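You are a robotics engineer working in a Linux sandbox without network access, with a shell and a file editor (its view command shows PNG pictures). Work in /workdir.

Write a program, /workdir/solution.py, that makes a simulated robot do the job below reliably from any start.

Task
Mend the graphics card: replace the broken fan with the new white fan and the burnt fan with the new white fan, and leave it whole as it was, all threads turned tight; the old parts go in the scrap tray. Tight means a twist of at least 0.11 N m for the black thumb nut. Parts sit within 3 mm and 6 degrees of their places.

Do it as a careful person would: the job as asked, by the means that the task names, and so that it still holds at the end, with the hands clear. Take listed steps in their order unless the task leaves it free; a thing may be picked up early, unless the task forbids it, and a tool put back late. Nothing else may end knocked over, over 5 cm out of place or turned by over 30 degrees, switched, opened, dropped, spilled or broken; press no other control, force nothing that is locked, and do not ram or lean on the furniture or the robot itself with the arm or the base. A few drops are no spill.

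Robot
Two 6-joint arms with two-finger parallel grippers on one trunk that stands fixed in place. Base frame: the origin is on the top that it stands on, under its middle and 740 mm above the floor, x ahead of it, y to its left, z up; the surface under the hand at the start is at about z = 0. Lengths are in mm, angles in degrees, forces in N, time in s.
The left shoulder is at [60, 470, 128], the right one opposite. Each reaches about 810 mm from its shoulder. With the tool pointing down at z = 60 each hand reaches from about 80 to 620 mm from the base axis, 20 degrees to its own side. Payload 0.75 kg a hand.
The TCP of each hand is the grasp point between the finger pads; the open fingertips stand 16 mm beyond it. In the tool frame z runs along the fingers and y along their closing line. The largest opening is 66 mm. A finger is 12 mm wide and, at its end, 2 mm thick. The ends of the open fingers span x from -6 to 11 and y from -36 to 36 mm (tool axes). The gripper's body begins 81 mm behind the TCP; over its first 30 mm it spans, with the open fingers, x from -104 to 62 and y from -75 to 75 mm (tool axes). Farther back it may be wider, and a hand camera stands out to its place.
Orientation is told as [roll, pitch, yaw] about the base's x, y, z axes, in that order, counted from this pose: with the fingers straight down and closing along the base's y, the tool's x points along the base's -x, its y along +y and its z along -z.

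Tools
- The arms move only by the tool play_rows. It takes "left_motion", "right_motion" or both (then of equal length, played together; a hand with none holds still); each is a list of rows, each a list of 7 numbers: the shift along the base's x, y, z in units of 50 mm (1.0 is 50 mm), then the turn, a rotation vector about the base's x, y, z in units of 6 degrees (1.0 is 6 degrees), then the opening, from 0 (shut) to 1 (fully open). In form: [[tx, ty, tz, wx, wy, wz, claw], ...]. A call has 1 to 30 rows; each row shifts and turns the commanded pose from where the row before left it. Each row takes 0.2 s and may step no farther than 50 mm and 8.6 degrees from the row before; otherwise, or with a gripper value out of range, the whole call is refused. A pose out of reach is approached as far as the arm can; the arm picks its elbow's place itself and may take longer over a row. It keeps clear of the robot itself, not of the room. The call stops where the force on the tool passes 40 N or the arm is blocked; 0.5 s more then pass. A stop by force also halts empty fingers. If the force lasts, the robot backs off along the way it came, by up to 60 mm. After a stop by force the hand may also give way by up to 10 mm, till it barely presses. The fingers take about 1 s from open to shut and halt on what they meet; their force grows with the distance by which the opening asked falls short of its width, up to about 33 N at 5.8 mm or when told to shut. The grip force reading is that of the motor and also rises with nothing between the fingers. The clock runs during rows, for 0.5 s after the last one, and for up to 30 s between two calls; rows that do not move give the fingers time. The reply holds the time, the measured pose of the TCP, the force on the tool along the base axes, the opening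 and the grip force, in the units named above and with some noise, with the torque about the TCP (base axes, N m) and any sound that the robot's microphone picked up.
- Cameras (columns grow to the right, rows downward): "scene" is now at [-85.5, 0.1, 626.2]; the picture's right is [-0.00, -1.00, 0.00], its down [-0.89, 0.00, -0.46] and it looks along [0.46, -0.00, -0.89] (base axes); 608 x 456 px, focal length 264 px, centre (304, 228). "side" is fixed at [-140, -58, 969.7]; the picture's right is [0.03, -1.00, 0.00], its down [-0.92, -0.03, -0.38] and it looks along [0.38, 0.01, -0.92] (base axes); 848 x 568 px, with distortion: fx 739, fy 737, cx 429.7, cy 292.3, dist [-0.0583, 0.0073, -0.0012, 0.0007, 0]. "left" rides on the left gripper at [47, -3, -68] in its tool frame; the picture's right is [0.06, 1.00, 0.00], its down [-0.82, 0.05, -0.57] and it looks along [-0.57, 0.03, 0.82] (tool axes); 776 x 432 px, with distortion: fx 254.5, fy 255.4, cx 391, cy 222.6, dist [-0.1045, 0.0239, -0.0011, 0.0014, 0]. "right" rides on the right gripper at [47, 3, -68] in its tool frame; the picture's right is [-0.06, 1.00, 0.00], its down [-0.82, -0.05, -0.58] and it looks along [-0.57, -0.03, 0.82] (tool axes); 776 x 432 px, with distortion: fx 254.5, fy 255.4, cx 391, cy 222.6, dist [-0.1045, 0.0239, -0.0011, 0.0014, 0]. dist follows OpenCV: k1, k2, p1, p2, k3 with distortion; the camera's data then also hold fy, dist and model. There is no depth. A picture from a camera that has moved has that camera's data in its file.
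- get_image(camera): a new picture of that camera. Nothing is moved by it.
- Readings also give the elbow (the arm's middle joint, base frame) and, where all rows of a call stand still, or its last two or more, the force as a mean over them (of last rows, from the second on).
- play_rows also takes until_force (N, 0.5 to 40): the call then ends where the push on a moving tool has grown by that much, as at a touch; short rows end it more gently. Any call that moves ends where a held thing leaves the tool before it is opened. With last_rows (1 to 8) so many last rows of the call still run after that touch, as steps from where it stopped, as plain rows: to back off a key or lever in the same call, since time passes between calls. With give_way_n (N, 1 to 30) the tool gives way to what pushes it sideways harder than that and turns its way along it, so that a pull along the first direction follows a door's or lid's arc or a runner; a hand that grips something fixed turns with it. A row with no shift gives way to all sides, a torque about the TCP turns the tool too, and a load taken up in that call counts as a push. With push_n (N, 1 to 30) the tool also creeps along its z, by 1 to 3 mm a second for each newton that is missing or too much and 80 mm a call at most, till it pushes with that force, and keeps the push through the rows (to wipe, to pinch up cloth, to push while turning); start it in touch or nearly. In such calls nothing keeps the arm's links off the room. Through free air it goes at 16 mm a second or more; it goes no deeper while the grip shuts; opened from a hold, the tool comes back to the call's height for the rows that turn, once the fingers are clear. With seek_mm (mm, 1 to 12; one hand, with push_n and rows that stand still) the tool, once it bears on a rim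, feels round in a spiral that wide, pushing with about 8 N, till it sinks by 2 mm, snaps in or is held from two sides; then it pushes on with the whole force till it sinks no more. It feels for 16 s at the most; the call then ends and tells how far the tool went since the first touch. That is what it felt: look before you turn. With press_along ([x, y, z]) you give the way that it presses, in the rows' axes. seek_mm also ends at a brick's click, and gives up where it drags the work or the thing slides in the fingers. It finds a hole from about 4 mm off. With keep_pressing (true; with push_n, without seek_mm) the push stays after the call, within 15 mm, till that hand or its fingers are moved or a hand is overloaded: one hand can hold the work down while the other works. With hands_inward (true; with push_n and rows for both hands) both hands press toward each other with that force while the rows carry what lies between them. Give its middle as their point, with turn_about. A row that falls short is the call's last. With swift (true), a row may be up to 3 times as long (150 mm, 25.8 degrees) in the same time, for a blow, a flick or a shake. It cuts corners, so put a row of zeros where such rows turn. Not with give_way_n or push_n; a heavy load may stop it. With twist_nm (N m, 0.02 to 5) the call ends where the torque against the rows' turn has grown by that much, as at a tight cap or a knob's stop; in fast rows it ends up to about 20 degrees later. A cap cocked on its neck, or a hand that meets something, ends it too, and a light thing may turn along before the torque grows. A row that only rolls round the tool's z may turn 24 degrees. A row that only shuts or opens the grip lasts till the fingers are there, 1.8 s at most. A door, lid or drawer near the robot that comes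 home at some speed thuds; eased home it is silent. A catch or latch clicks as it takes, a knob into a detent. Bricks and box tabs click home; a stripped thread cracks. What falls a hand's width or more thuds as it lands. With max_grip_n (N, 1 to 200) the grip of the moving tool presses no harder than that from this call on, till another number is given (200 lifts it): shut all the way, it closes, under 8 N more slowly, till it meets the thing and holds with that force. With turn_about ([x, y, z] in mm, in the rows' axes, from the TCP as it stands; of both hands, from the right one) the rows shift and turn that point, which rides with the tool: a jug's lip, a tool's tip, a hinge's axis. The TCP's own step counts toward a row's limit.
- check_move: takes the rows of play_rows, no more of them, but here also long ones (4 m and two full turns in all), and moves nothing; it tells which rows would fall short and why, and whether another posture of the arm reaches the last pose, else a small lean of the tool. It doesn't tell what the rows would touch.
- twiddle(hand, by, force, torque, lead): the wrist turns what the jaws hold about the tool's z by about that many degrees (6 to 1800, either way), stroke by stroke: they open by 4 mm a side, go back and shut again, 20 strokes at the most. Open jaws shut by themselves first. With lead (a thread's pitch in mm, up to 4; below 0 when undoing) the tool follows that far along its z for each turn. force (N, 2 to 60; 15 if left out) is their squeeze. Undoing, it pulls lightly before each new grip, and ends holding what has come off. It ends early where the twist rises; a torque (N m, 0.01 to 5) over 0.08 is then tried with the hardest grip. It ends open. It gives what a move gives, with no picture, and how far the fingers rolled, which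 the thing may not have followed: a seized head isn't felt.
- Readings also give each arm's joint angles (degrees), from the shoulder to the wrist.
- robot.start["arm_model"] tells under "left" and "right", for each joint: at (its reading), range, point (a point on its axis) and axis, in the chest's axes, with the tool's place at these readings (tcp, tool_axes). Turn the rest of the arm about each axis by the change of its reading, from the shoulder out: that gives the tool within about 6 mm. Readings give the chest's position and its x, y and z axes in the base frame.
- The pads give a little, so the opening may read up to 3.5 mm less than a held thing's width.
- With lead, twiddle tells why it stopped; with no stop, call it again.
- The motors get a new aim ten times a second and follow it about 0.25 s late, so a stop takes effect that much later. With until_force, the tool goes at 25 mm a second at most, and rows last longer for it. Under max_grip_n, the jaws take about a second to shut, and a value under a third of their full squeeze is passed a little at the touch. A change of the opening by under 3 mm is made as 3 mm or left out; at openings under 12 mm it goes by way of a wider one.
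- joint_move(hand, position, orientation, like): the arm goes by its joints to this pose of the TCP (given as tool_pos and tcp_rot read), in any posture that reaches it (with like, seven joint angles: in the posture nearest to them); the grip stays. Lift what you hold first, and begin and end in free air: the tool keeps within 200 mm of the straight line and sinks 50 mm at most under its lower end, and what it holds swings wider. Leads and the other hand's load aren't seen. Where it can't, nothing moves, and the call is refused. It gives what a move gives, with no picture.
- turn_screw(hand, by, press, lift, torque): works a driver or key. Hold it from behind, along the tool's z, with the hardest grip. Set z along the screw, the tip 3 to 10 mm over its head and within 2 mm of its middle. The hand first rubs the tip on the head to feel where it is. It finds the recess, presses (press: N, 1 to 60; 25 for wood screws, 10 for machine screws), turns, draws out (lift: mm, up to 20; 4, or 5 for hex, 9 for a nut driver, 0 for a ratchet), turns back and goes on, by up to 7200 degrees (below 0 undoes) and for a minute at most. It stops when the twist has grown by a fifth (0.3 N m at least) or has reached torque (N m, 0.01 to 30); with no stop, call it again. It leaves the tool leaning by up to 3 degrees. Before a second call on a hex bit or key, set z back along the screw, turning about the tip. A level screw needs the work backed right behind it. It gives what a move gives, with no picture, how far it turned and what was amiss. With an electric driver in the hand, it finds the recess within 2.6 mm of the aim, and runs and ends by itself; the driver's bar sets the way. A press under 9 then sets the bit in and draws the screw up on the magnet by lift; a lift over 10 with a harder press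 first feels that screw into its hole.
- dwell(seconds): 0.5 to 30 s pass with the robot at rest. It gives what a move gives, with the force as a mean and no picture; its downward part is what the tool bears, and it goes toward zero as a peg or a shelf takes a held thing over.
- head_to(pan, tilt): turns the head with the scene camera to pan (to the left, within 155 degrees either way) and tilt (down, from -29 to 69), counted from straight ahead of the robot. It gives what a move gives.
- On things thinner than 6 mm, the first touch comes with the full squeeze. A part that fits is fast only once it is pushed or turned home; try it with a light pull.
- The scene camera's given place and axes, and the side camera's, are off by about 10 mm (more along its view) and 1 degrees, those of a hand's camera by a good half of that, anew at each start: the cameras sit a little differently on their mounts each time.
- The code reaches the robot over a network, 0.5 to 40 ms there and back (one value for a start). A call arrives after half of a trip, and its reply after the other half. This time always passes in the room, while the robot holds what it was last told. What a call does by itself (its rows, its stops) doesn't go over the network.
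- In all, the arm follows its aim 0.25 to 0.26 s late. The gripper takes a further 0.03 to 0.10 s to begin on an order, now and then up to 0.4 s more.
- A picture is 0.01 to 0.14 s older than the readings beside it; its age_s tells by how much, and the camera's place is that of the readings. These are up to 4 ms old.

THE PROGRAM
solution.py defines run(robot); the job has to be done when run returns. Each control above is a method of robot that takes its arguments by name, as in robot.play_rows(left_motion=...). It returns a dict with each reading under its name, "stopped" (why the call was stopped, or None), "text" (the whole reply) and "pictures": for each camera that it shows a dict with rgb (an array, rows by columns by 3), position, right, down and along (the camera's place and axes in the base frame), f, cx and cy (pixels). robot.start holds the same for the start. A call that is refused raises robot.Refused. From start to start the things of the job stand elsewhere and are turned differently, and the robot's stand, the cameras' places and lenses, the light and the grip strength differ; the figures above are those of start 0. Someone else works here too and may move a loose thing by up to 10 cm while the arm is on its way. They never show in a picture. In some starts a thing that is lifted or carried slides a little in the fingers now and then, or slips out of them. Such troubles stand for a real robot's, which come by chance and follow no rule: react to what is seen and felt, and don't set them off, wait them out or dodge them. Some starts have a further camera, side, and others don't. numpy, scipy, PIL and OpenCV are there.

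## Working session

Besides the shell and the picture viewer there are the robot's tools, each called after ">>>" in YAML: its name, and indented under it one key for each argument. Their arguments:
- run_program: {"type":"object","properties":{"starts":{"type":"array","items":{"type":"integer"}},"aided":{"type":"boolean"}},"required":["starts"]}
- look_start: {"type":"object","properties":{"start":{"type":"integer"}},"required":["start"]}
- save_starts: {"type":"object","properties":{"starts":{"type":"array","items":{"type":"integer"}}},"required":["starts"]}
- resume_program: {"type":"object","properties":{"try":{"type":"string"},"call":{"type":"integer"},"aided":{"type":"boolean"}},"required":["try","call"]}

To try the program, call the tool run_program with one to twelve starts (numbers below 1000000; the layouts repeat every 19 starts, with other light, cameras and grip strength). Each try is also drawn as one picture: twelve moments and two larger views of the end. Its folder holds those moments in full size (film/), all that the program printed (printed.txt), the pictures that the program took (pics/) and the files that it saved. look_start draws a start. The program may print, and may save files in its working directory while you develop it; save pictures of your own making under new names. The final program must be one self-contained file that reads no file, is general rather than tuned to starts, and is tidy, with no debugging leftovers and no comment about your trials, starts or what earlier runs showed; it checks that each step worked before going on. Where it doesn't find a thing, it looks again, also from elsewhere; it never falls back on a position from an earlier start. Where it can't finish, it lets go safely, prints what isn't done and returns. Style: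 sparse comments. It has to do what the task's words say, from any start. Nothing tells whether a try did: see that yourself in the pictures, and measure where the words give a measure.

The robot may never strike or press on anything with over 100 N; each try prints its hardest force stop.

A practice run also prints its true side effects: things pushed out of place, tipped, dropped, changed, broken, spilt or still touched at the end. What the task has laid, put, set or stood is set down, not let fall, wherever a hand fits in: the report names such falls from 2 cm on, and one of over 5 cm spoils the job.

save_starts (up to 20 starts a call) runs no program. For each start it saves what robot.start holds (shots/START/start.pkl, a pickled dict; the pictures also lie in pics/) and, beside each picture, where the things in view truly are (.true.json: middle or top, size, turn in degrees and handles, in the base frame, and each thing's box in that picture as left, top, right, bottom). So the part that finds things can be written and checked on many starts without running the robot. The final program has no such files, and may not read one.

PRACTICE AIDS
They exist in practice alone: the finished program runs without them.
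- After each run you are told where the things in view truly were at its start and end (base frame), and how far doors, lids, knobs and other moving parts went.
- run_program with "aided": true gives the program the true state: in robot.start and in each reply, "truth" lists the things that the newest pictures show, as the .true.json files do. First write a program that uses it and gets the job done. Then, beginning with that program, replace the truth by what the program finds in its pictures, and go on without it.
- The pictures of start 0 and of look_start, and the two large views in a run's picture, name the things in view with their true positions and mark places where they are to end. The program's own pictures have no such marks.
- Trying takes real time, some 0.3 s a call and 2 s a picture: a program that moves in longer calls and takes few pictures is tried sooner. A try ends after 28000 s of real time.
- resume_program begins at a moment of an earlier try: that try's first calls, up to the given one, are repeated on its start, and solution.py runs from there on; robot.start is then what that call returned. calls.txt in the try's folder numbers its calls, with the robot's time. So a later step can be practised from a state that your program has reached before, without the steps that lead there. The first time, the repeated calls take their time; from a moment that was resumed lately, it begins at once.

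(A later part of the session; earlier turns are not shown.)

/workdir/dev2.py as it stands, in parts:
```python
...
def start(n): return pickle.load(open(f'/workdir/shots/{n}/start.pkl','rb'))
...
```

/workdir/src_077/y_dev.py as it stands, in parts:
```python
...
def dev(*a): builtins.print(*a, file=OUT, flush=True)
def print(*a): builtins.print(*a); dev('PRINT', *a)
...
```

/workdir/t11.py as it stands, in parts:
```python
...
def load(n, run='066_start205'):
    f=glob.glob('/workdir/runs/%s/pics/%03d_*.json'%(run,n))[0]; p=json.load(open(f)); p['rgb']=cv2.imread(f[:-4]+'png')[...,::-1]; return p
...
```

```bash
cd /workdir && python3 - <<'E'
import pickle,glob,re,numpy as np
rows=[]
for f in glob.glob('shots/*/start.pkl'):
    s=pickle.load(open(f,'rb')); n=int(f.split('/')[1])
    for h in ('left','right'):
        rows.append((s[h+'_joint angles'][3], n, h, s[h+'_tool_pos'], s[h+'_joint angles'], s[h+'_tcp_rot']))
rows.sort()
print(len(rows))
for r in rows[:14]+rows[-4:]: print(r)
P=np.array([r[3] for r in rows]); print(P.min(0),P.max(0))
for f in sorted(glob.glob('runs/0[5-8]*/dev.txt')):
    if 'start86' in f: continue
    for i,l in enumerate(open(f)):
        if 'FELL SHORT' in l:
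            v=np.array(re.findall(r'-?\d+\.?\d*',l.split('[')[1]),float)
            if abs(v[:5]).max()>5: print(f,i,l.strip())
E
```

```text
170
(9.5, 86, 'right', [287.3, 4.2, 223.8], [64.4, 50.4, 0.0, 9.5, 0.1, 120.9, 63.8], [-0.7, 0.4, 0.5])
(13.6, 132, 'left', [287.8, -2.6, 220.9], [64.2, 48.7, 0.0, 13.6, 0.1, 119.3, 63.7], [1.4, 0.7, -0.5])
(22.6, 157, 'left', [288.2, 0.6, 226.0], [64.1, 43.5, 0.0, 22.6, 0.1, 114.6, 63.5], [0.6, 0.3, -0.5])
(24.3, 4, 'left', [287.4, 1.9, 222.5], [64.1, 43.1, 0.0, 24.3, 0.0, 114.0, 63.5], [1.2, 0.6, -0.5])
(25.5, 143, 'right', [287.4, -2.7, 222.2], [64.0, 42.5, 0.0, 25.5, 0.1, 113.5, 63.5], [-1.2, 0.7, 0.5])
(29.9, 9, 'left', [287.8, 7.4, 222.2], [63.8, 40.1, 0.0, 29.9, 0.1, 111.4, 63.3], [1.2, 0.6, -0.4])
(30.5, 123, 'left', [287.6, 7.8, 222.4], [63.7, 39.7, 0.0, 30.5, 0.1, 111.1, 63.3], [1.2, 0.6, -0.4])
(33.4, 103, 'right', [287.2, -11.2, 222.6], [63.6, 38.1, 0.0, 33.4, 0.1, 109.8, 63.2], [-1.2, 0.7, 0.4])
(34.1, 141, 'right', [287.1, -12.0, 222.2], [63.6, 37.8, 0.0, 34.1, 0.1, 109.5, 63.1], [-1.2, 0.7, 0.4])
(34.2, 133, 'left', [349.4, 48.8, 222.4], [55.5, 37.7, 0.0, 34.2, 0.0, 109.5, 55.0], [1.1, 0.7, -0.4])
(35.3, 209, 'left', [349.2, 50.7, 222.7], [55.4, 37.1, 0.0, 35.3, 0.0, 109.0, 54.9], [1.1, 0.8, -0.4])
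(36.7, 100, 'left', [287.0, 16.0, 222.4], [63.4, 36.3, 0.0, 36.7, 0.1, 108.4, 62.9], [1.3, 0.7, -0.5])
(37.4, 152, 'left', [348.8, 53.5, 222.8], [55.3, 35.9, 0.0, 37.4, 0.0, 108.1, 54.8], [1.1, 0.7, -0.4])
(38.0, 128, 'left', [348.3, 54.1, 222.5], [55.2, 35.6, 0.0, 38.0, 0.1, 107.8, 54.8], [1.1, 0.8, -0.4])
(101.2, 4, 'right', [326.0, -398.2, 253.3], [15.1, -15.0, 0.0, 101.2, 0.0, 94.9, 15.0], [-0.3, 1.0, 0.1])
(101.9, 86, 'left', [297.3, 344.6, 255.7], [27.8, -16.2, 0.0, 101.9, 0.1, 95.5, 27.6], [0.4, 1.0, -0.1])
(103.4, 102, 'left', [273.4, 398.2, 281.1], [18.7, -23.8, 0.0, 103.4, -0.1, 101.4, 18.6], [0.4, 0.9, 0.0])
(104.9, 139, 'right', [295.6, -414.0, 262.2], [13.4, -21.1, 0.0, 104.9, -0.1, 97.3, 13.3], [-0.3, 1.0, 0.0])
[ 252.9 -470.4  201.7] [445.5 472.  355. ]
runs/050_start4/dev.txt 43 FELL SHORT [  0.3    0.1   -0.04 -23.47  -0.35  23.98]
runs/050_start4/dev.txt 48 FELL SHORT [-53.92   3.74 -37.87 -30.74  71.04   6.29]
runs/050_start4/dev.txt 84 FELL SHORT [  5.18  14.18 -20.03   0.11   4.43  -0.48]
runs/051_start5/dev.txt 203 FELL SHORT [ 1.42 -7.24 -3.13 -2.97  2.79  1.32]
runs/051_start5/dev.txt 206 FELL SHORT [-86.35 -72.86  64.36   9.85   7.66   5.5 ]
runs/051_start5/dev.txt 208 FELL SHORT [ 1.46 -7.1  -3.3  -3.49  2.61  1.31]
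runs/051_start5/dev.txt 211 FELL SHORT [-86.36 -72.78  64.22   9.85   7.81   5.42]
runs/051_start5/dev.txt 213 FELL SHORT [ 1.46 -7.1  -3.31 -3.48  2.62  1.3 ]
runs/051_start5/dev.txt 216 FELL SHORT [-86.36 -72.79  64.21   9.85   7.82   5.42]
runs/051_start5/dev.txt 218 FELL SHORT [ 1.45 -7.11 -3.3  -3.49  2.61  1.3 ]
runs/051_start5/dev.txt 221 FELL SHORT [-86.37 -72.83  64.28   9.85   7.79   5.42]
runs/051_start5/dev.txt 223 FELL SHORT [ 1.46 -7.11 -3.32 -3.48  2.63  1.3 ]
runs/051_start5/dev.txt 226 FELL SHORT [-86.38 -72.83  64.27   9.85   7.8    5.41]
runs/051_start5/dev.txt 228 FELL SHORT [ 1.46 -7.11 -3.32 -3.48  2.63  1.3 ]
runs/051_start5/dev.txt 231 FELL SHORT [-86.38 -72.87  64.34   9.85   7.77   5.42]
runs/051_start5/dev.txt 233 FELL SHORT [ 1.46 -7.11 -3.33 -3.48  2.65  1.3 ]
runs/051_start5/dev.txt 236 FELL SHORT [-86.39 -72.87  64.33   9.85   7.78   5.41]
runs/051_start5/dev.txt 238 FELL SHORT [ 1.42 -7.11 -3.35 -3.39  2.65  1.25]
runs/051_start5/dev.txt 241 FELL SHORT [-86.42 -72.88  64.3    9.95   7.8    5.36]
runs/051_start5/dev.txt 243 FELL SHORT [ 1.46 -7.11 -3.35 -3.49  2.67  1.29]
runs/051_start5/dev.txt 246 FELL SHORT [-86.43 -72.88  64.31   9.95   7.79   5.35]
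runs/051_start5/dev.txt 248 FELL SHORT [ 1.46 -7.15 -3.3  -3.49  2.66  1.3 ]
runs/051_start5/dev.txt 251 FELL SHORT [-86.43 -72.92  64.36   9.95   7.78   5.36]
runs/051_start5/dev.txt 253 FELL SHORT [ 1.46 -7.12 -3.37 -3.49  2.69  1.29]
runs/051_start5/dev.txt 256 FELL SHORT [-86.43 -72.92  64.36   9.95   7.78   5.36]
runs/051_start5/dev.txt 258 FELL SHORT [ 1.42 -7.06 -3.49 -3.49  2.73  1.22]
runs/051_start5/dev.txt 261 FELL SHORT [-86.47 -72.87  64.24   9.95   7.82   5.29]
runs/051_start5/dev.txt 263 FELL SHORT [ 1.46 -7.12 -3.38 -3.49  2.71  1.28]
runs/051_start5/dev.txt 266 FELL SHORT [-86.47 -72.87  64.23   9.95   7.84   5.29]
runs/051_start5/dev.txt 268 FELL SHORT [ 1.46 -7.12 -3.39 -3.49  2.72  1.28]
runs/051_start5/dev.txt 271 FELL SHORT [-86.48 -72.88  64.23   9.95   7.83   5.28]
runs/051_start5/dev.txt 273 FELL SHORT [ 1.46 -7.16 -3.33 -3.49  2.69  1.29]
runs/053_start4/dev.txt 47 FELL SHORT [13.56  1.93 -5.46  0.21  1.91 13.56]
runs/053_start4/dev.txt 52 FELL SHORT [  5.08   6.31 -12.53   0.17   4.6    5.11]
runs/059_start51/dev.txt 129 FELL SHORT [ 89.11  11.69   3.11  -0.08 -15.2   82.23]
runs/059_start51/dev.txt 172 FELL SHORT [115.41  13.56   3.37   0.05 -17.52 107.85]
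runs/059_start51/dev.txt 181 FELL SHORT [-13.76 -12.11   3.     0.13   9.03 -13.96]
runs/059_start51/dev.txt 186 FELL SHORT [ 93.15  33.49 -20.68   0.24 -13.63  75.19]
runs/059_start51/dev.txt 229 FELL SHORT [ 18.13 -11.34   2.83  -0.06   8.62  18.14]
runs/059_start51/dev.txt 234 FELL SHORT [127.97  37.18 -23.44   0.12 -14.38 109.98]
runs/059_start51/dev.txt 239 FELL SHORT [102.79  25.47 -14.     0.04 -12.15  84.82]
runs/059_start51/dev.txt 244 FELL SHORT [133.74  52.68 -40.27   0.09 -13.31 115.15]
runs/059_start51/dev.txt 249 FELL SHORT [135.31  18.73  -9.73   0.1   -9.7  117.43]
runs/059_start51/dev.txt 254 FELL SHORT [149.15  43.65 -30.05   0.1  -14.53 130.65]
runs/059_start51/dev.txt 262 FELL SHORT [ 75.62  45.19 -27.79   0.07 -17.2   60.56]
runs/059_start51/dev.txt 273 FELL SHORT [-95.1    6.56  -2.63   0.17  -4.21  83.89]
runs/059_start51/dev.txt 278 FELL SHORT [ 80.46  32.12 -15.96  -0.06 -16.32 -92.73]
runs/059_start51/dev.txt 283 FELL SHORT [ 43.34  -1.1    0.62  -0.09   1.69 -68.57]
runs/059_start51/dev.txt 288 FELL SHORT [153.24  50.82 -28.65  -0.03 -22.08  23.63]
runs/059_start51/dev.txt 293 FELL SHORT [134.54  32.22 -13.43  -0.04 -18.54   4.94]
runs/059_start51/dev.txt 298 FELL SHORT [154.16  67.17 -47.6    0.01 -19.64  24.56]
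runs/059_start51/dev.txt 303 FELL SHORT [166.82  36.2  -16.23   0.02 -19.83  37.21]
runs/059_start51/dev.txt 308 FELL SHORT [106.    36.36 -16.29  -0.06 -19.85 -22.99]
runs/059_start51/dev.txt 313 FELL SHORT [168.86  62.03 -40.98  -0.02 -20.95  39.85]
runs/059_start51/dev.txt 321 FELL SHORT [113.27  53.76 -28.97   0.56 -23.53 -11.52]
runs/059_start51/dev.txt 326 FELL SHORT [ 97.82  50.67 -45.79   1.02  -3.28 -82.12]
runs/059_start51/dev.txt 329 FELL SHORT [ 81.29  16.86   2.91   0.75 -18.54  67.28]
runs/059_start51/dev.txt 334 FELL SHORT [-115.03    1.48    7.6     0.58   -7.   -129.18]
runs/059_start51/dev.txt 339 FELL SHORT [  0.8   16.53 -24.5    0.35   6.9    3.01]
runs/059_start51/dev.txt 399 FELL SHORT [ 72.55  14.     0.98  -0.25 -15.46  66.26]
runs/059_start51/dev.txt 440 FELL SHORT [102.71  14.69   1.95  -0.03 -17.29  95.65]
runs/059_start51/dev.txt 449 FELL SHORT [-9.42 -7.13  1.49 -0.07  5.81 -9.57]
runs/059_start51/dev.txt 454 FELL SHORT [ 99.61  39.86 -22.33   0.05 -18.04  81.83]
runs/059_start51/dev.txt 487 FELL SHORT [ 98.05  14.77   1.53  -0.24 -17.13  91.01]
runs/059_start51/dev.txt 492 FELL SHORT [-130.87   31.85   -6.64   -0.22  -26.25 -162.03]
runs/059_start51/dev.txt 542 FELL SHORT [ 65.45  15.39   0.23   0.01 -16.39  52.57]
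runs/059_start51/dev.txt 547 FELL SHORT [-119.5    -3.43    5.81   -0.1    -2.09 -132.51]
runs/059_start51/dev.txt 552 FELL SHORT [  0.77  17.24 -25.96   0.06   7.74   3.03]
runs/059_start51/dev.txt 603 FELL SHORT [-15.81  -2.35   2.09  10.25   8.17 -20.46]
runs/059_start51/dev.txt 604 FELL SHORT [-15.78  -2.32   2.     9.93   8.21 -20.21]
runs/059_start51/dev.txt 606 FELL SHORT [-14.88   8.26   6.47  31.33   0.11 -45.01]
runs/059_start51/dev.txt 610 FELL SHORT [ 0.01  0.19 -0.16 -5.64 -0.27  6.  ]
runs/059_start51/dev.txt 612 FELL SHORT [  -0.17    0.06    0.15 -182.79   17.27  182.23]
runs/059_start51/dev.txt 617 FELL SHORT [-37.08 -19.23   2.48   9.3    7.47 165.41]
runs/059_start51/dev.txt 619 FELL SHORT [-10.81  -2.49  -5.38   5.41  -1.48  29.27]
runs/059_start51/dev.txt 621 FELL SHORT [-7.29  0.68  6.2   5.49  9.43 21.42]
runs/059_start51/dev.txt 623 FELL SHORT [   8.91   11.38   -7.89    5.48    1.38 -112.42]
runs/059_start51/dev.txt 625 FELL SHORT [  2.19   3.66 -16.32   5.53 -12.58 106.28]
runs/059_start51/dev.txt 627 FELL SHORT [  -0.96    4.95    1.49    5.36    6.88 -102.26]
runs/059_start51/dev.txt 629 FELL SHORT [ -1.61   2.36   0.21   5.12   3.15 -56.21]
runs/059_start51/dev.txt 632 FELL SHORT [ -2.08   7.93   7.8    5.21  16.49 -31.1 ]
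runs/059_start51/dev.txt 634 FELL SHORT [ -2.25   3.27   2.58   5.11   7.   -15.09]
runs/059_start51/dev.txt 635 FELL SHORT [ -2.27   1.56   0.71   5.06   3.22 -10.9 ]
runs/059_start51/dev.txt 636 FELL SHORT [-2.55  0.61  0.23  5.57  1.58 -9.62]
runs/059_start51/dev.txt 637 FELL SHORT [-2.52  0.16 -0.79  5.42  0.66 -8.34]
runs/059_start51/dev.txt 638 FELL SHORT [-2.5  -0.19 -0.86  5.28  0.16 -7.35]
runs/059_start51/dev.txt 639 FELL SHORT [-2.51 -1.19 -0.9   5.22  0.07 -7.02]
runs/059_start51/dev.txt 640 FELL SHORT [-2.54 -1.39 -0.95  5.17  0.   -6.82]
runs/059_start51/dev.txt 641 FELL SHORT [-2.59 -1.6  -0.92  5.44 -0.15 -6.76]
runs/059_start51/dev.txt 642 FELL SHORT [-2.59 -1.78 -1.02  5.23 -0.28 -6.63]
runs/059_start51/dev.txt 643 FELL SHORT [-2.68 -1.86 -1.11  5.54 -0.41 -6.94]
runs/059_start51/dev.txt 644 FELL SHORT [-2.74 -2.03 -1.17  5.37 -0.54 -6.98]
runs/059_start51/dev.txt 645 FELL SHORT [-2.69 -2.13 -1.13  5.2  -0.55 -6.62]
runs/059_start51/dev.txt 651 FELL SHORT [-33.98  -2.21  -2.89   6.49  -1.7  163.42]
runs/059_start51/dev.txt 653 FELL SHORT [-26.93   0.41  -3.84   7.4   -1.31 112.11]
runs/059_start51/dev.txt 655 FELL SHORT [-22.06   1.36  -3.53   7.51  -0.83  76.95]
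runs/059_start51/dev.txt 657 FELL SHORT [-18.3   -0.14 -16.84   7.52 -15.43  31.24]
runs/059_start51/dev.txt 659 FELL SHORT [-15.17   2.18   0.59   7.5    3.28  47.13]
runs/059_start51/dev.txt 661 FELL SHORT [-14.56   1.76  -0.24   7.24   2.28  30.72]
runs/059_start51/dev.txt 663 FELL SHORT [-12.85   1.36  -0.97   7.1    1.65  19.81]
runs/059_start51/dev.txt 665 FELL SHORT [ -36.19    7.35  -15.66    6.88  -10.97 -190.96]
runs/059_start51/dev.txt 667 FELL SHORT [ 0.12  5.45  1.33  6.86  4.73 96.92]
runs/059_start51/dev.txt 669 FELL SHORT [-2.11  5.1  -0.94  7.21  3.71 67.21]
runs/059_start51/dev.txt 671 FELL SHORT [-3.7   3.96 -0.9   7.16  2.89 48.58]
runs/059_start51/dev.txt 673 FELL SHORT [  18.37   16.94  -10.47    7.14    2.77 -160.7 ]
runs/059_start51/dev.txt 675 FELL SHORT [  9.2    8.84 -23.63   7.25 -16.06  98.61]
runs/059_start51/dev.txt 677 FELL SHORT [   1.93   11.03   -2.75    7.08    6.9  -138.46]
runs/059_start51/dev.txt 679 FELL SHORT [  -0.5     7.39   -2.15    7.23    4.57 -102.95]
runs/059_start51/dev.txt 681 FELL SHORT [ -1.9    5.45  -1.66   7.08   3.11 -75.78]
runs/059_start51/dev.txt 683 FELL SHORT [-77.81   7.02 -20.48   7.17 -13.53 -63.37]
runs/059_start51/dev.txt 685 FELL SHORT [  7.29  15.55  -6.54   7.08   9.   -42.4 ]
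runs/059_start51/dev.txt 687 FELL SHORT [  2.38  11.6   -6.3    7.09   5.64 -39.  ]
runs/059_start51/dev.txt 689 FELL SHORT [ -0.17   8.73  -5.08   6.97   4.02 -31.76]
runs/059_start51/dev.txt 691 FELL SHORT [ -0.03   6.82  -4.61   7.     2.77 -25.18]
runs/059_start51/dev.txt 693 FELL SHORT [ -4.02   4.02  -2.72   7.05   1.73 -19.67]
runs/059_start51/dev.txt 695 FELL SHORT [ -4.     3.    -2.7    7.07   1.21 -17.13]
runs/059_start51/dev.txt 697 FELL SHORT [ -5.77   0.4   -0.27   7.     3.79 175.09]
runs/059_start51/dev.txt 700 FELL SHORT [-3.17  5.24  9.72  6.92 17.77 65.69]
runs/059_start51/dev.txt 702 FELL SHORT [-3.94  4.9   6.52  7.13 13.53 39.85]
runs/059_start51/dev.txt 703 FELL SHORT [-4.11  3.34  3.79  7.13  8.49 22.49]
runs/059_start51/dev.txt 704 FELL SHORT [-4.09  2.02  2.01  7.1   5.01 10.34]
runs/059_start51/dev.txt 705 FELL SHORT [-4.13  1.32  1.11  7.19  3.12  3.86]
runs/059_start51/dev.txt 706 FELL SHORT [-4.08  0.65  0.85  6.91  2.38  1.33]
runs/059_start51/dev.txt 707 FELL SHORT [-4.09  0.21  0.62  7.12  1.75 -1.15]
runs/059_start51/dev.txt 708 FELL SHORT [-4.12 -0.14  0.42  7.17  1.5  -3.32]
runs/059_start51/dev.txt 709 FELL SHORT [-4.12 -0.63  0.3   7.17  1.47 -3.35]
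runs/059_start51/dev.txt 710 FELL SHORT [-4.15 -1.33  0.19  7.07  1.09 -3.92]
runs/059_start51/dev.txt 711 FELL SHORT [-4.06 -1.49 -0.18  7.02  0.24 -5.54]
runs/059_start51/dev.txt 712 FELL SHORT [-4.13 -1.73 -1.22  7.13 -0.47 -7.19]
runs/059_start51/dev.txt 713 FELL SHORT [-4.09 -1.91 -1.23  7.   -0.67 -7.68]
runs/059_start51/dev.txt 720 FELL SHORT [-46.05  -2.83  -3.79   7.26  -5.37  42.78]
runs/059_start51/dev.txt 722 FELL SHORT [-38.    -0.3  -19.35   7.12 -18.76  -5.54]
runs/059_start51/dev.txt 724 FELL SHORT [ -61.73    9.03  -19.04    7.2    -9.92 -215.03]
runs/059_start51/dev.txt 726 FELL SHORT [-17.43   7.87  -2.75   7.29   5.26  84.57]
runs/059_start51/dev.txt 728 FELL SHORT [-13.26   5.63  -2.44   6.77   3.66  59.95]
runs/059_start51/dev.txt 730 FELL SHORT [-11.6    4.03  -2.15   6.89   2.61  38.55]
runs/059_start51/dev.txt 732 FELL SHORT [-8.71  3.15 -2.19  6.77  1.86 27.44]
runs/059_start51/dev.txt 734 FELL SHORT [-10.59   2.17  -1.87   6.83   1.13  13.77]
runs/059_start51/dev.txt 736 FELL SHORT [-9.88  1.52 -1.6   6.67  1.01  9.02]
runs/059_start51/dev.txt 738 FELL SHORT [-10.94   3.97  -3.97   6.67   1.06   1.46]
runs/059_start51/dev.txt 740 FELL SHORT [  16.17   13.34   -9.08    6.58    1.1  -178.43]
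runs/059_start51/dev.txt 742 FELL SHORT [  7.99   6.16 -22.21   6.55 -16.97  74.8 ]
runs/059_start51/dev.txt 744 FELL SHORT [   1.79    8.49   -0.79    6.42    6.14 -123.42]
runs/059_start51/dev.txt 746 FELL SHORT [  -0.11    6.     -1.24    6.61    3.75 -106.21]
runs/059_start51/dev.txt 748 FELL SHORT [ -2.06   4.01  -0.95   6.67   2.4  -71.58]
runs/059_start51/dev.txt 751 FELL SHORT [-19.85  14.13   7.44  33.96  10.58 -22.93]
runs/059_start51/dev.txt 753 FELL SHORT [-20.13  15.05   7.56  34.68  12.02 -25.41]
runs/059_start51/dev.txt 754 FELL SHORT [-20.24  14.11   7.01  34.76  11.19 -26.06]
runs/059_start51/dev.txt 755 FELL SHORT [-20.18  13.92   6.72  34.73  11.02 -25.93]
runs/059_start51/dev.txt 756 FELL SHORT [-20.21  13.57   6.58  34.73  10.94 -25.99]
runs/059_start51/dev.txt 757 FELL SHORT [-20.17  13.27   6.45  34.72  10.92 -25.98]
runs/059_start51/dev.txt 758 FELL SHORT [-20.27  13.04   6.18  34.81  10.71 -26.05]
runs/059_start51/dev.txt 759 FELL SHORT [-20.22  12.78   6.01  34.78  10.6  -26.01]
runs/059_start51/dev.txt 760 FELL SHORT [-20.22  12.38   5.92  34.75  10.42 -26.04]
runs/059_start51/dev.txt 761 FELL SHORT [-20.21  12.12   5.83  34.7   10.29 -26.03]
runs/059_start51/dev.txt 762 FELL SHORT [-20.24  11.76   5.69  34.81  10.17 -26.04]
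runs/059_start51/dev.txt 763 FELL SHORT [-20.25  11.42   5.57  34.76   9.93 -26.06]
runs/059_start51/dev.txt 764 FELL SHORT [-20.24  11.05   5.48  34.73   9.79 -26.07]
runs/059_start51/dev.txt 770 FELL SHORT [-35.24  -2.68  -3.06   6.67  -1.51 140.74]
< truncated lines 180-209 >
...ELL SHORT [-8.12 -0.86 -1.16  5.16  0.69 16.07]
runs/059_start51/dev.txt 852 FELL SHORT [   7.22    8.75   -7.05    5.07   -0.4  -101.07]
runs/059_start51/dev.txt 854 FELL SHORT [  1.34   2.08 -14.93   5.28 -12.46  74.76]
runs/059_start51/dev.txt 856 FELL SHORT [ -1.57   3.85   2.29   5.14   6.27 -80.31]
runs/059_start51/dev.txt 864 FELL SHORT [ -17.28    9.23    3.58   14.21    2.19 -112.2 ]
runs/059_start51/dev.txt 866 FELL SHORT [-29.17  -0.47   6.33   1.58   9.41 129.57]
runs/059_start51/dev.txt 867 FELL SHORT [-10.55   5.4    5.39   1.17  11.76  43.7 ]
runs/059_start51/dev.txt 871 FELL SHORT [-3.44 -9.99  1.35  5.52  9.12  2.65]
runs/059_start51/dev.txt 873 FELL SHORT [-3.68 -6.77  0.93  5.53  6.48  0.3 ]
runs/059_start51/dev.txt 875 FELL SHORT [-3.68 -5.65  0.55  5.61  4.92 -0.61]
runs/059_start51/dev.txt 880 FELL SHORT [ -5.5   -9.56   5.54   5.59   4.2  -11.32]
runs/059_start51/dev.txt 883 FELL SHORT [-5.53 -4.96  2.48  5.51  2.18 -9.12]
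runs/059_start51/dev.txt 886 FELL SHORT [-5.34 -2.98  0.93  5.47  0.93 -7.92]
runs/059_start51/dev.txt 889 FELL SHORT [-5.83  3.62  5.73  5.77 10.54 -8.46]
runs/059_start51/dev.txt 891 FELL SHORT [-5.1   1.56  2.93  5.72  6.1  -8.13]
runs/059_start51/dev.txt 892 FELL SHORT [-4.76  0.5   1.53  5.66  3.16 -7.95]
runs/059_start51/dev.txt 893 FELL SHORT [-4.65  0.16  0.64  5.53  1.44 -7.86]
runs/059_start51/dev.txt 894 FELL SHORT [-4.66  0.04  0.53  5.59  1.32 -7.92]
runs/059_start51/dev.txt 895 FELL SHORT [-4.67 -0.09  0.42  5.52  1.27 -7.88]
runs/059_start51/dev.txt 896 FELL SHORT [-4.64 -0.14  0.27  5.58  1.1  -7.9 ]
runs/059_start51/dev.txt 897 FELL SHORT [-4.7  -0.96 -0.08  5.6   0.39 -7.92]
runs/059_start51/dev.txt 898 FELL SHORT [-4.54 -1.1  -1.11  5.48  0.19 -7.69]
runs/059_start51/dev.txt 899 FELL SHORT [-4.69 -1.21 -1.15  5.61 -0.06 -8.24]
runs/059_start51/dev.txt 900 FELL SHORT [-4.63 -1.31 -1.17  5.48 -0.25 -8.1 ]
runs/059_start51/dev.txt 901 FELL SHORT [-4.66 -1.29 -1.21  5.49 -0.18 -8.24]
runs/059_start51/dev.txt 902 FELL SHORT [-4.7  -1.38 -1.26  5.55 -0.31 -8.42]
runs/059_start51/dev.txt 904 FELL SHORT [-4.43 -1.14 -1.23  5.8  -0.21 -8.36]
runs/059_start51/dev.txt 905 FELL SHORT [-4.3  -1.1  -1.23  5.61 -0.37 -8.09]
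runs/059_start51/dev.txt 906 FELL SHORT [-4.32 -1.12 -1.22  5.61 -0.37 -8.11]
runs/059_start51/dev.txt 907 FELL SHORT [-4.32 -1.12 -1.22  5.61 -0.37 -8.11]
runs/059_start51/dev.txt 908 FELL SHORT [-4.32 -1.12 -1.21  5.62 -0.36 -8.21]
runs/059_start51/dev.txt 909 FELL SHORT [-4.25 -1.1  -1.23  5.57 -0.46 -8.12]
runs/059_start51/dev.txt 910 FELL SHORT [-4.26 -1.1  -1.23  5.57 -0.45 -8.22]
runs/059_start51/dev.txt 911 FELL SHORT [-4.26 -1.1  -1.23  5.57 -0.45 -8.22]
runs/059_start51/dev.txt 912 FELL SHORT [-4.26 -1.1  -1.23  5.57 -0.45 -8.22]
runs/059_start51/dev.txt 913 FELL SHORT [-4.16 -1.12 -1.21  5.43 -0.42 -8.03]
runs/059_start51/dev.txt 914 FELL SHORT [-4.12 -1.06 -1.26  5.39 -0.51 -8.07]
runs/059_start51/dev.txt 915 FELL SHORT [-4.1  -1.07 -1.25  5.39 -0.51 -8.04]
runs/059_start51/dev.txt 917 FELL SHORT [   9.22   17.68   -5.31    5.52    9.43 -124.03]
runs/059_start51/dev.txt 919 FELL SHORT [  0.66   6.44  -2.29   5.31   5.21 -43.51]
runs/059_start51/dev.txt 923 FELL SHORT [-19.05  -1.39  -1.15   5.87   0.54  61.01]
runs/059_start51/dev.txt 928 FELL SHORT [-14.66  -0.99 -13.25   5.94 -12.25  37.83]
runs/059_start51/dev.txt 930 FELL SHORT [  -6.21  -11.15    5.63    5.77   -8.59 -113.69]
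runs/059_start51/dev.txt 935 FELL SHORT [ -41.6    27.12  -29.6     5.79   -5.43 -104.08]
runs/059_start51/dev.txt 937 FELL SHORT [  7.85  17.25 -11.6    5.97   6.29 -44.7 ]
runs/059_start51/dev.txt 942 FELL SHORT [-22.17  24.2  -24.31   5.78   1.78  83.95]
runs/059_start51/dev.txt 947 FELL SHORT [33.85 -4.57  2.09  5.86 -0.89 84.98]
runs/059_start51/dev.txt 952 FELL SHORT [ 11.23  13.92 -12.82   5.9    3.5   39.31]
runs/059_start51/dev.txt 957 FELL SHORT [-17.32  -3.11   1.57   5.81  -0.35  -0.63]
runs/059_start51/dev.txt 962 FELL SHORT [  12.6     7.16   -5.36    5.92   -0.53 -127.29]
runs/059_start51/dev.txt 967 FELL SHORT [-38.63 -10.83   3.56   5.77  -8.81  79.45]
runs/059_start51/dev.txt 972 FELL SHORT [ -0.    18.52 -18.17   6.02   1.    53.67]
runs/059_start51/dev.txt 977 FELL SHORT [   9.92   -4.24    1.27    5.93   -5.7  -103.23]
runs/059_start51/dev.txt 983 FELL SHORT [  3.11  22.48  -5.07   5.94  15.92 -70.32]
runs/059_start51/dev.txt 986 FELL SHORT [ -0.44  12.4   -3.71   5.95   9.36 -37.01]
runs/059_start51/dev.txt 989 FELL SHORT [-34.13  -5.04   0.01   6.5   -1.33 165.62]
runs/059_start51/dev.txt 994 FELL SHORT [-26.26  -2.73 -14.9    6.52 -15.33 103.73]
runs/059_start51/dev.txt 996 FELL SHORT [ -40.86   10.37  -17.04    6.62   -5.73 -135.95]
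runs/059_start51/dev.txt 998 FELL SHORT [ 27.16  13.79  -4.33   6.47  11.73 -74.04]
runs/059_start51/dev.txt 1003 FELL SHORT [-21.48  20.43 -20.66   6.35   2.77  98.97]
runs/059_start51/dev.txt 1008 FELL SHORT [-16.91  -0.65   2.07   6.4    2.66  40.05]
runs/059_start51/dev.txt 1013 FELL SHORT [39.07 -8.81  6.16  6.43 -1.51 64.37]
runs/059_start51/dev.txt 1018 FELL SHORT [ 13.94  12.53 -11.93   6.43   3.38  29.95]
runs/059_start51/dev.txt 1023 FELL SHORT [-13.9   -9.87   5.62   6.48  -3.04  -3.87]
runs/059_start51/dev.txt 1028 FELL SHORT [  16.22   10.18   -8.11    6.42   -0.07 -155.34]
runs/059_start51/dev.txt 1033 FELL SHORT [ 15.05  11.15  -9.65   6.48   1.41 -87.43]
runs/059_start51/dev.txt 1035 FELL SHORT [-25.15 -20.64   6.56   6.61 -11.26 107.27]
runs/059_start51/dev.txt 1040 FELL SHORT [ -8.15  21.89 -22.43   6.55   1.89  71.  ]
runs/059_start51/dev.txt 1045 FELL SHORT [  11.06    0.24   -1.08    6.43   -3.58 -123.35]
runs/059_start51/dev.txt 1053 FELL SHORT [-26.15   6.04  -4.6    6.73  -0.23 130.6 ]
runs/059_start51/dev.txt 1058 FELL SHORT [-21.81   3.46 -17.93   6.73 -15.83  75.2 ]
runs/059_start51/dev.txt 1060 FELL SHORT [ -45.01   13.64  -20.08    6.81   -7.92 -171.9 ]
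runs/059_start51/dev.txt 1062 FELL SHORT [ 21.65  15.66  -6.51   6.78   9.53 -96.04]
runs/059_start51/dev.txt 1067 FELL SHORT [-44.46  13.18  -5.65   6.69   7.64 102.76]
runs/059_start51/dev.txt 1072 FELL SHORT [-60.52  40.76 -33.19   6.76   6.33  65.89]
runs/059_start51/dev.txt 1077 FELL SHORT [30.76  8.66 -3.68  6.81  4.94 84.82]
runs/059_start51/dev.txt 1082 FELL SHORT [-11.4   -1.98   1.82   6.83  -0.45  26.96]
runs/059_start51/dev.txt 1087 FELL SHORT [   8.78   19.    -14.94    6.97    1.85 -154.91]
runs/059_start51/dev.txt 1092 FELL SHORT [   9.8   -13.19    4.9     6.83   -9.98 -101.71]
runs/059_start51/dev.txt 1097 FELL SHORT [  9.88  13.04  -9.61   6.87   3.76 -65.6 ]
runs/059_start51/dev.txt 1103 FELL SHORT [ 10.55  23.92  -5.44   6.41  18.23 -54.4 ]
runs/059_start51/dev.txt 1106 FELL SHORT [  3.66  16.61  -4.31   6.38  14.07 -36.5 ]
runs/059_start51/dev.txt 1109 FELL SHORT [-35.36  -4.92  -0.5    6.88  -0.91 179.88]
runs/059_start51/dev.txt 1114 FELL SHORT [-28.92  -3.4  -16.06   6.84 -16.42 100.61]
runs/059_start51/dev.txt 1116 FELL SHORT [ -46.91   10.51  -18.95    6.87   -7.19 -130.83]
runs/059_start51/dev.txt 1118 FELL SHORT [ 25.72  14.44  -5.58   6.87  11.01 -76.15]
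runs/059_start51/dev.txt 1123 FELL SHORT [69.07 -6.94  6.5   6.8   0.99 -3.4 ]
runs/059_start51/dev.txt 1128 FELL SHORT [-42.41  20.18 -10.83   6.9   11.13  97.97]
runs/059_start51/dev.txt 1133 FELL SHORT [-63.73  21.18 -10.31   7.07  10.85  48.24]
runs/059_start51/dev.txt 1138 FELL SHORT [ 36.02  20.99 -10.75   6.84  12.36  83.59]
runs/059_start51/dev.txt 1143 FELL SHORT [-0.47  0.4   0.43  6.73  1.79 40.15]
runs/059_start51/dev.txt 1148 FELL SHORT [ 14.34  30.13 -22.8    6.9   10.54  41.24]
runs/059_start51/dev.txt 1153 FELL SHORT [  16.06    4.17   -2.28    6.9    -0.27 -171.67]
runs/059_start51/dev.txt 1158 FELL SHORT [-65.12  14.16  -6.73   7.01   5.    68.29]
runs/059_start51/dev.txt 1163 FELL SHORT [   6.3    21.57  -16.7     6.71    4.36 -127.5 ]
runs/059_start51/dev.txt 1172 FELL SHORT [-21.03   5.82  -4.35   6.79   1.62 132.59]
runs/059_start51/dev.txt 1177 FELL SHORT [-18.05   2.84 -17.51   6.79 -14.57  56.  ]
runs/059_start51/dev.txt 1179 FELL SHORT [ -41.26   12.42  -19.08    6.91   -7.05 -161.26]
runs/059_start51/dev.txt 1181 FELL SHORT [ 26.49  16.64  -7.1    6.88  10.86 -93.75]
runs/059_start51/dev.txt 1186 FELL SHORT [-43.24  13.05  -5.91   6.87   8.17  98.65]
runs/059_start51/dev.txt 1191 FELL SHORT [ 87.01   1.39   1.18   6.84   3.04 -43.65]
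runs/059_start51/dev.txt 1196 FELL SHORT [  11.67   56.72  -65.19    6.94   -5.6  -103.76]
runs/059_start51/dev.txt 1201 FELL SHORT [-18.2    4.03  -2.99   6.85   3.17 129.8 ]
runs/059_start51/dev.txt 1206 FELL SHORT [-30.48 -16.97   7.73   6.89  -8.07  77.65]
runs/059_start51/dev.txt 1211 FELL SHORT [-13.29  19.2  -17.97   6.86   2.77  61.44]
runs/059_start51/dev.txt 1216 FELL SHORT [   6.82   -1.42    0.32    6.69   -4.27 -153.06]
runs/059_start51/dev.txt 1221 FELL SHORT [-77.57  -3.23   0.44   6.84  -4.55  51.97]
runs/059_start51/dev.txt 1226 FELL SHORT [   0.91   23.32  -20.74    6.86    1.36 -146.51]
runs/059_start51/dev.txt 1233 FELL SHORT [ 12.59  20.03  -2.88   6.3   16.   -92.42]
runs/059_start51/dev.txt 1236 FELL SHORT [  4.09  13.51  -2.76   6.64  12.04 -55.28]
runs/059_start51/dev.txt 1239 FELL SHORT [-35.71  -6.36   0.77   6.78  -1.23 166.94]
runs/059_start51/dev.txt 1244 FELL SHORT [-29.57  -4.34 -15.17   6.92 -16.33  68.35]
runs/059_start51/dev.txt 1246 FELL SHORT [ -47.57    9.93  -18.47    6.9    -7.14 -132.8 ]
runs/059_start51/dev.txt 1248 FELL SHORT [ 25.98  12.97  -4.21   6.87  10.98 -77.19]
runs/059_start51/dev.txt 1253 FELL SHORT [-42.69  11.4   -4.61   6.71   8.37  93.09]
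runs/059_start51/dev.txt 1258 FELL SHORT [ 94.33   6.65  -0.74   6.79   6.82 -51.66]
runs/059_start51/dev.txt 1263 FELL SHORT [-85.07  35.71 -13.59   6.76  20.58  87.01]
runs/059_start51/dev.txt 1268 FELL SHORT [-10.51  40.94 -30.8    6.91   8.92 111.71]
runs/059_start51/dev.txt 1273 FELL SHORT [ 21.25  19.22 -12.73   6.86   7.92  70.08]
runs/059_start51/dev.txt 1278 FELL SHORT [14.89 -6.19  2.96  6.98 -2.55 47.9 ]
runs/059_start51/dev.txt 1283 FELL SHORT [ -0.12  26.37 -23.52   6.82   4.5   25.94]
runs/059_start51/dev.txt 1288 FELL SHORT [-38.54   3.6   -2.97   6.81   1.5  -19.5 ]
runs/059_start51/dev.txt 1293 FELL SHORT [  17.27   10.12   -7.21    6.89    0.45 -173.35]
runs/059_start51/dev.txt 1296 FELL SHORT [  10.87   13.36  -10.94    6.89    1.73 -114.46]
runs/059_start51/dev.txt 1298 FELL SHORT [-71.33 -16.55   4.98   6.87 -10.99  68.14]
runs/059_start51/dev.txt 1303 FELL SHORT [  -4.24   28.39  -26.19    7.08    3.48 -158.2 ]
runs/059_start51/dev.txt 1311 FELL SHORT [-19.14   2.3   -1.93   6.89   0.93 124.21]
runs/059_start51/dev.txt 1316 FELL SHORT [-17.22   0.48 -16.12   6.78 -15.54  28.57]
runs/059_start51/dev.txt 1318 FELL SHORT [ -41.7    11.03  -18.25    6.96   -7.73 -160.65]
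runs/059_start51/dev.txt 1320 FELL SHORT [ 27.02  14.84  -5.25   7.    10.57 -94.02]
runs/059_start51/dev.txt 1325 FELL SHORT [-42.4   14.18  -6.71   6.92   8.18 106.37]
runs/059_start51/dev.txt 1330 FELL SHORT [ 86.89   1.94   1.44   6.85   3.49 -52.12]
runs/059_start51/dev.txt 1335 FELL SHORT [-86.85  37.99 -14.21   6.97  21.22  78.57]
runs/059_start51/dev.txt 1340 FELL SHORT [-63.25  76.41 -55.78   7.02  17.98  98.38]
runs/059_start51/dev.txt 1345 FELL SHORT [  4.16  27.24 -17.56   6.83  10.79  68.54]
runs/059_start51/dev.txt 1350 FELL SHORT [   4.48    4.8    -1.77    6.95    0.2  -165.85]
runs/059_start51/dev.txt 1355 FELL SHORT [-56.91  10.75  -4.85   6.96   3.2   91.86]
runs/059_start51/dev.txt 1360 FELL SHORT [   5.72   19.42  -13.95    6.82    4.94 -127.6 ]
runs/059_start51/dev.txt 1365 FELL SHORT [-21.81 -22.03   6.25   7.06 -15.79 132.64]
runs/059_start51/dev.txt 1370 FELL SHORT [ -9.02  31.06 -30.24   6.85   1.43  94.64]
runs/059_start51/dev.txt 1376 FELL SHORT [   7.94   19.89   -2.61    6.43   12.79 -132.5 ]
runs/059_start51/dev.txt 1379 FELL SHORT [  2.01  13.01  -2.41   6.44  10.   -75.07]
runs/059_start51/dev.txt 1382 FELL SHORT [ -0.16   8.65   3.23   6.43  12.83 -58.48]
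runs/059_start51/dev.txt 1385 FELL SHORT [ -1.3    8.01   3.33   6.54  12.86 -40.33]
runs/059_start51/dev.txt 1390 FELL SHORT [ -1.54   4.89   6.7    6.42  15.6  -29.71]
runs/059_start51/dev.txt 1393 FELL SHORT [ -1.82   5.74   5.56   6.32  14.59 -21.99]
runs/059_start51/dev.txt 1396 FELL SHORT [ -1.15   2.96   8.74   6.45  17.82 -18.5 ]
runs/059_start51/dev.txt 1399 FELL SHORT [ -1.66   4.43   6.89   6.44  15.94 -15.07]
runs/059_start51/dev.txt 1402 FELL SHORT [ -1.49  -5.26   2.81   6.54   4.34 -13.88]
runs/059_start51/dev.txt 1405 FELL SHORT [ -1.53  -1.83   3.68   6.44   7.71 -12.08]
runs/059_start51/dev.txt 1407 FELL SHORT [-84.31  -2.2  -19.05   6.89 -17.13 -15.83]
runs/060_start51/dev.txt 2 FELL SHORT [  -0.36   -0.31   -0.88 -179.58  -31.42 -180.42]
runs/072_start200/dev.txt 148 FELL SHORT [ -0.2    3.08   8.12  -0.79 -12.67 -25.81]
runs/076_start206/dev.txt 49 FELL SHORT [-1.01  2.22  5.53  0.26 -7.99  8.15]
runs/076_start206/dev.txt 51 FELL SHORT [-0.02  1.69  3.61  0.05 -5.96  4.06]
runs/076_start206/dev.txt 52 FELL SHORT [ 0.61  1.68  3.59 -0.01 -5.93  4.07]
runs/076_start206/dev.txt 53 FELL SHORT [ 0.61  1.64  3.62 -0.02 -6.01  3.98]
runs/076_start206/dev.txt 54 FELL SHORT [ 0.59  1.63  3.55 -0.03 -5.94  3.96]
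runs/076_start206/dev.txt 55 FELL SHORT [ 0.59  1.64  3.51 -0.03 -5.91  3.96]
runs/076_start206/dev.txt 56 FELL SHORT [ 0.61  1.58  3.57 -0.05 -6.01  3.98]
runs/076_start206/dev.txt 57 FELL SHORT [ 0.61  1.58  3.52 -0.05 -5.96  3.98]
runs/076_start206/dev.txt 58 FELL SHORT [ 0.62  1.6   3.49 -0.05 -5.95  3.99]
runs/076_start206/dev.txt 59 FELL SHORT [ 0.62  1.61  3.44 -0.05 -5.91  3.99]
runs/076_start206/dev.txt 60 FELL SHORT [ 0.64  1.55  3.5  -0.07 -6.01  4.02]
runs/076_start206/dev.txt 61 FELL SHORT [ 0.64  1.54  3.49 -0.08 -5.99  3.92]
runs/076_start206/dev.txt 62 FELL SHORT [ 0.64  1.54  3.44 -0.08 -5.95  3.92]
runs/076_start206/dev.txt 72 FELL SHORT [  0.42   3.05   7.27  -0.77 -11.22 -10.26]
runs/076_start206/dev.txt 74 FELL SHORT [  0.87   2.36   9.33  -0.9  -14.44 -10.02]
runs/076_start206/dev.txt 75 FELL SHORT [  0.88   1.93   9.11  -0.92 -14.33 -10.04]
runs/076_start206/dev.txt 76 FELL SHORT [  0.9    1.47   8.83  -0.89 -14.26 -10.08]
runs/076_start206/dev.txt 77 FELL SHORT [  0.9    1.47   8.82  -0.89 -14.24 -10.08]
runs/076_start206/dev.txt 78 FELL SHORT [  0.91   1.42   8.88  -0.94 -14.34 -10.06]
runs/076_start206/dev.txt 79 FELL SHORT [  0.93   1.44   8.78  -0.93 -14.26  -9.94]
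runs/076_start206/dev.txt 80 FELL SHORT [  0.93   1.44   8.77  -0.93 -14.24  -9.94]
runs/076_start206/dev.txt 81 FELL SHORT [  0.93   1.45   8.72  -0.92 -14.21  -9.94]
runs/076_start206/dev.txt 82 FELL SHORT [  0.93   1.45   8.71  -0.92 -14.2   -9.95]
runs/076_start206/dev.txt 83 FELL SHORT [  0.95   1.4    8.77  -0.97 -14.3   -9.92]
runs/076_start206/dev.txt 84 FELL SHORT [  0.91   1.36   8.8   -0.88 -14.34  -9.98]
runs/076_start206/dev.txt 85 FELL SHORT [  0.9    1.33   8.88  -0.88 -14.38  -9.99]
```

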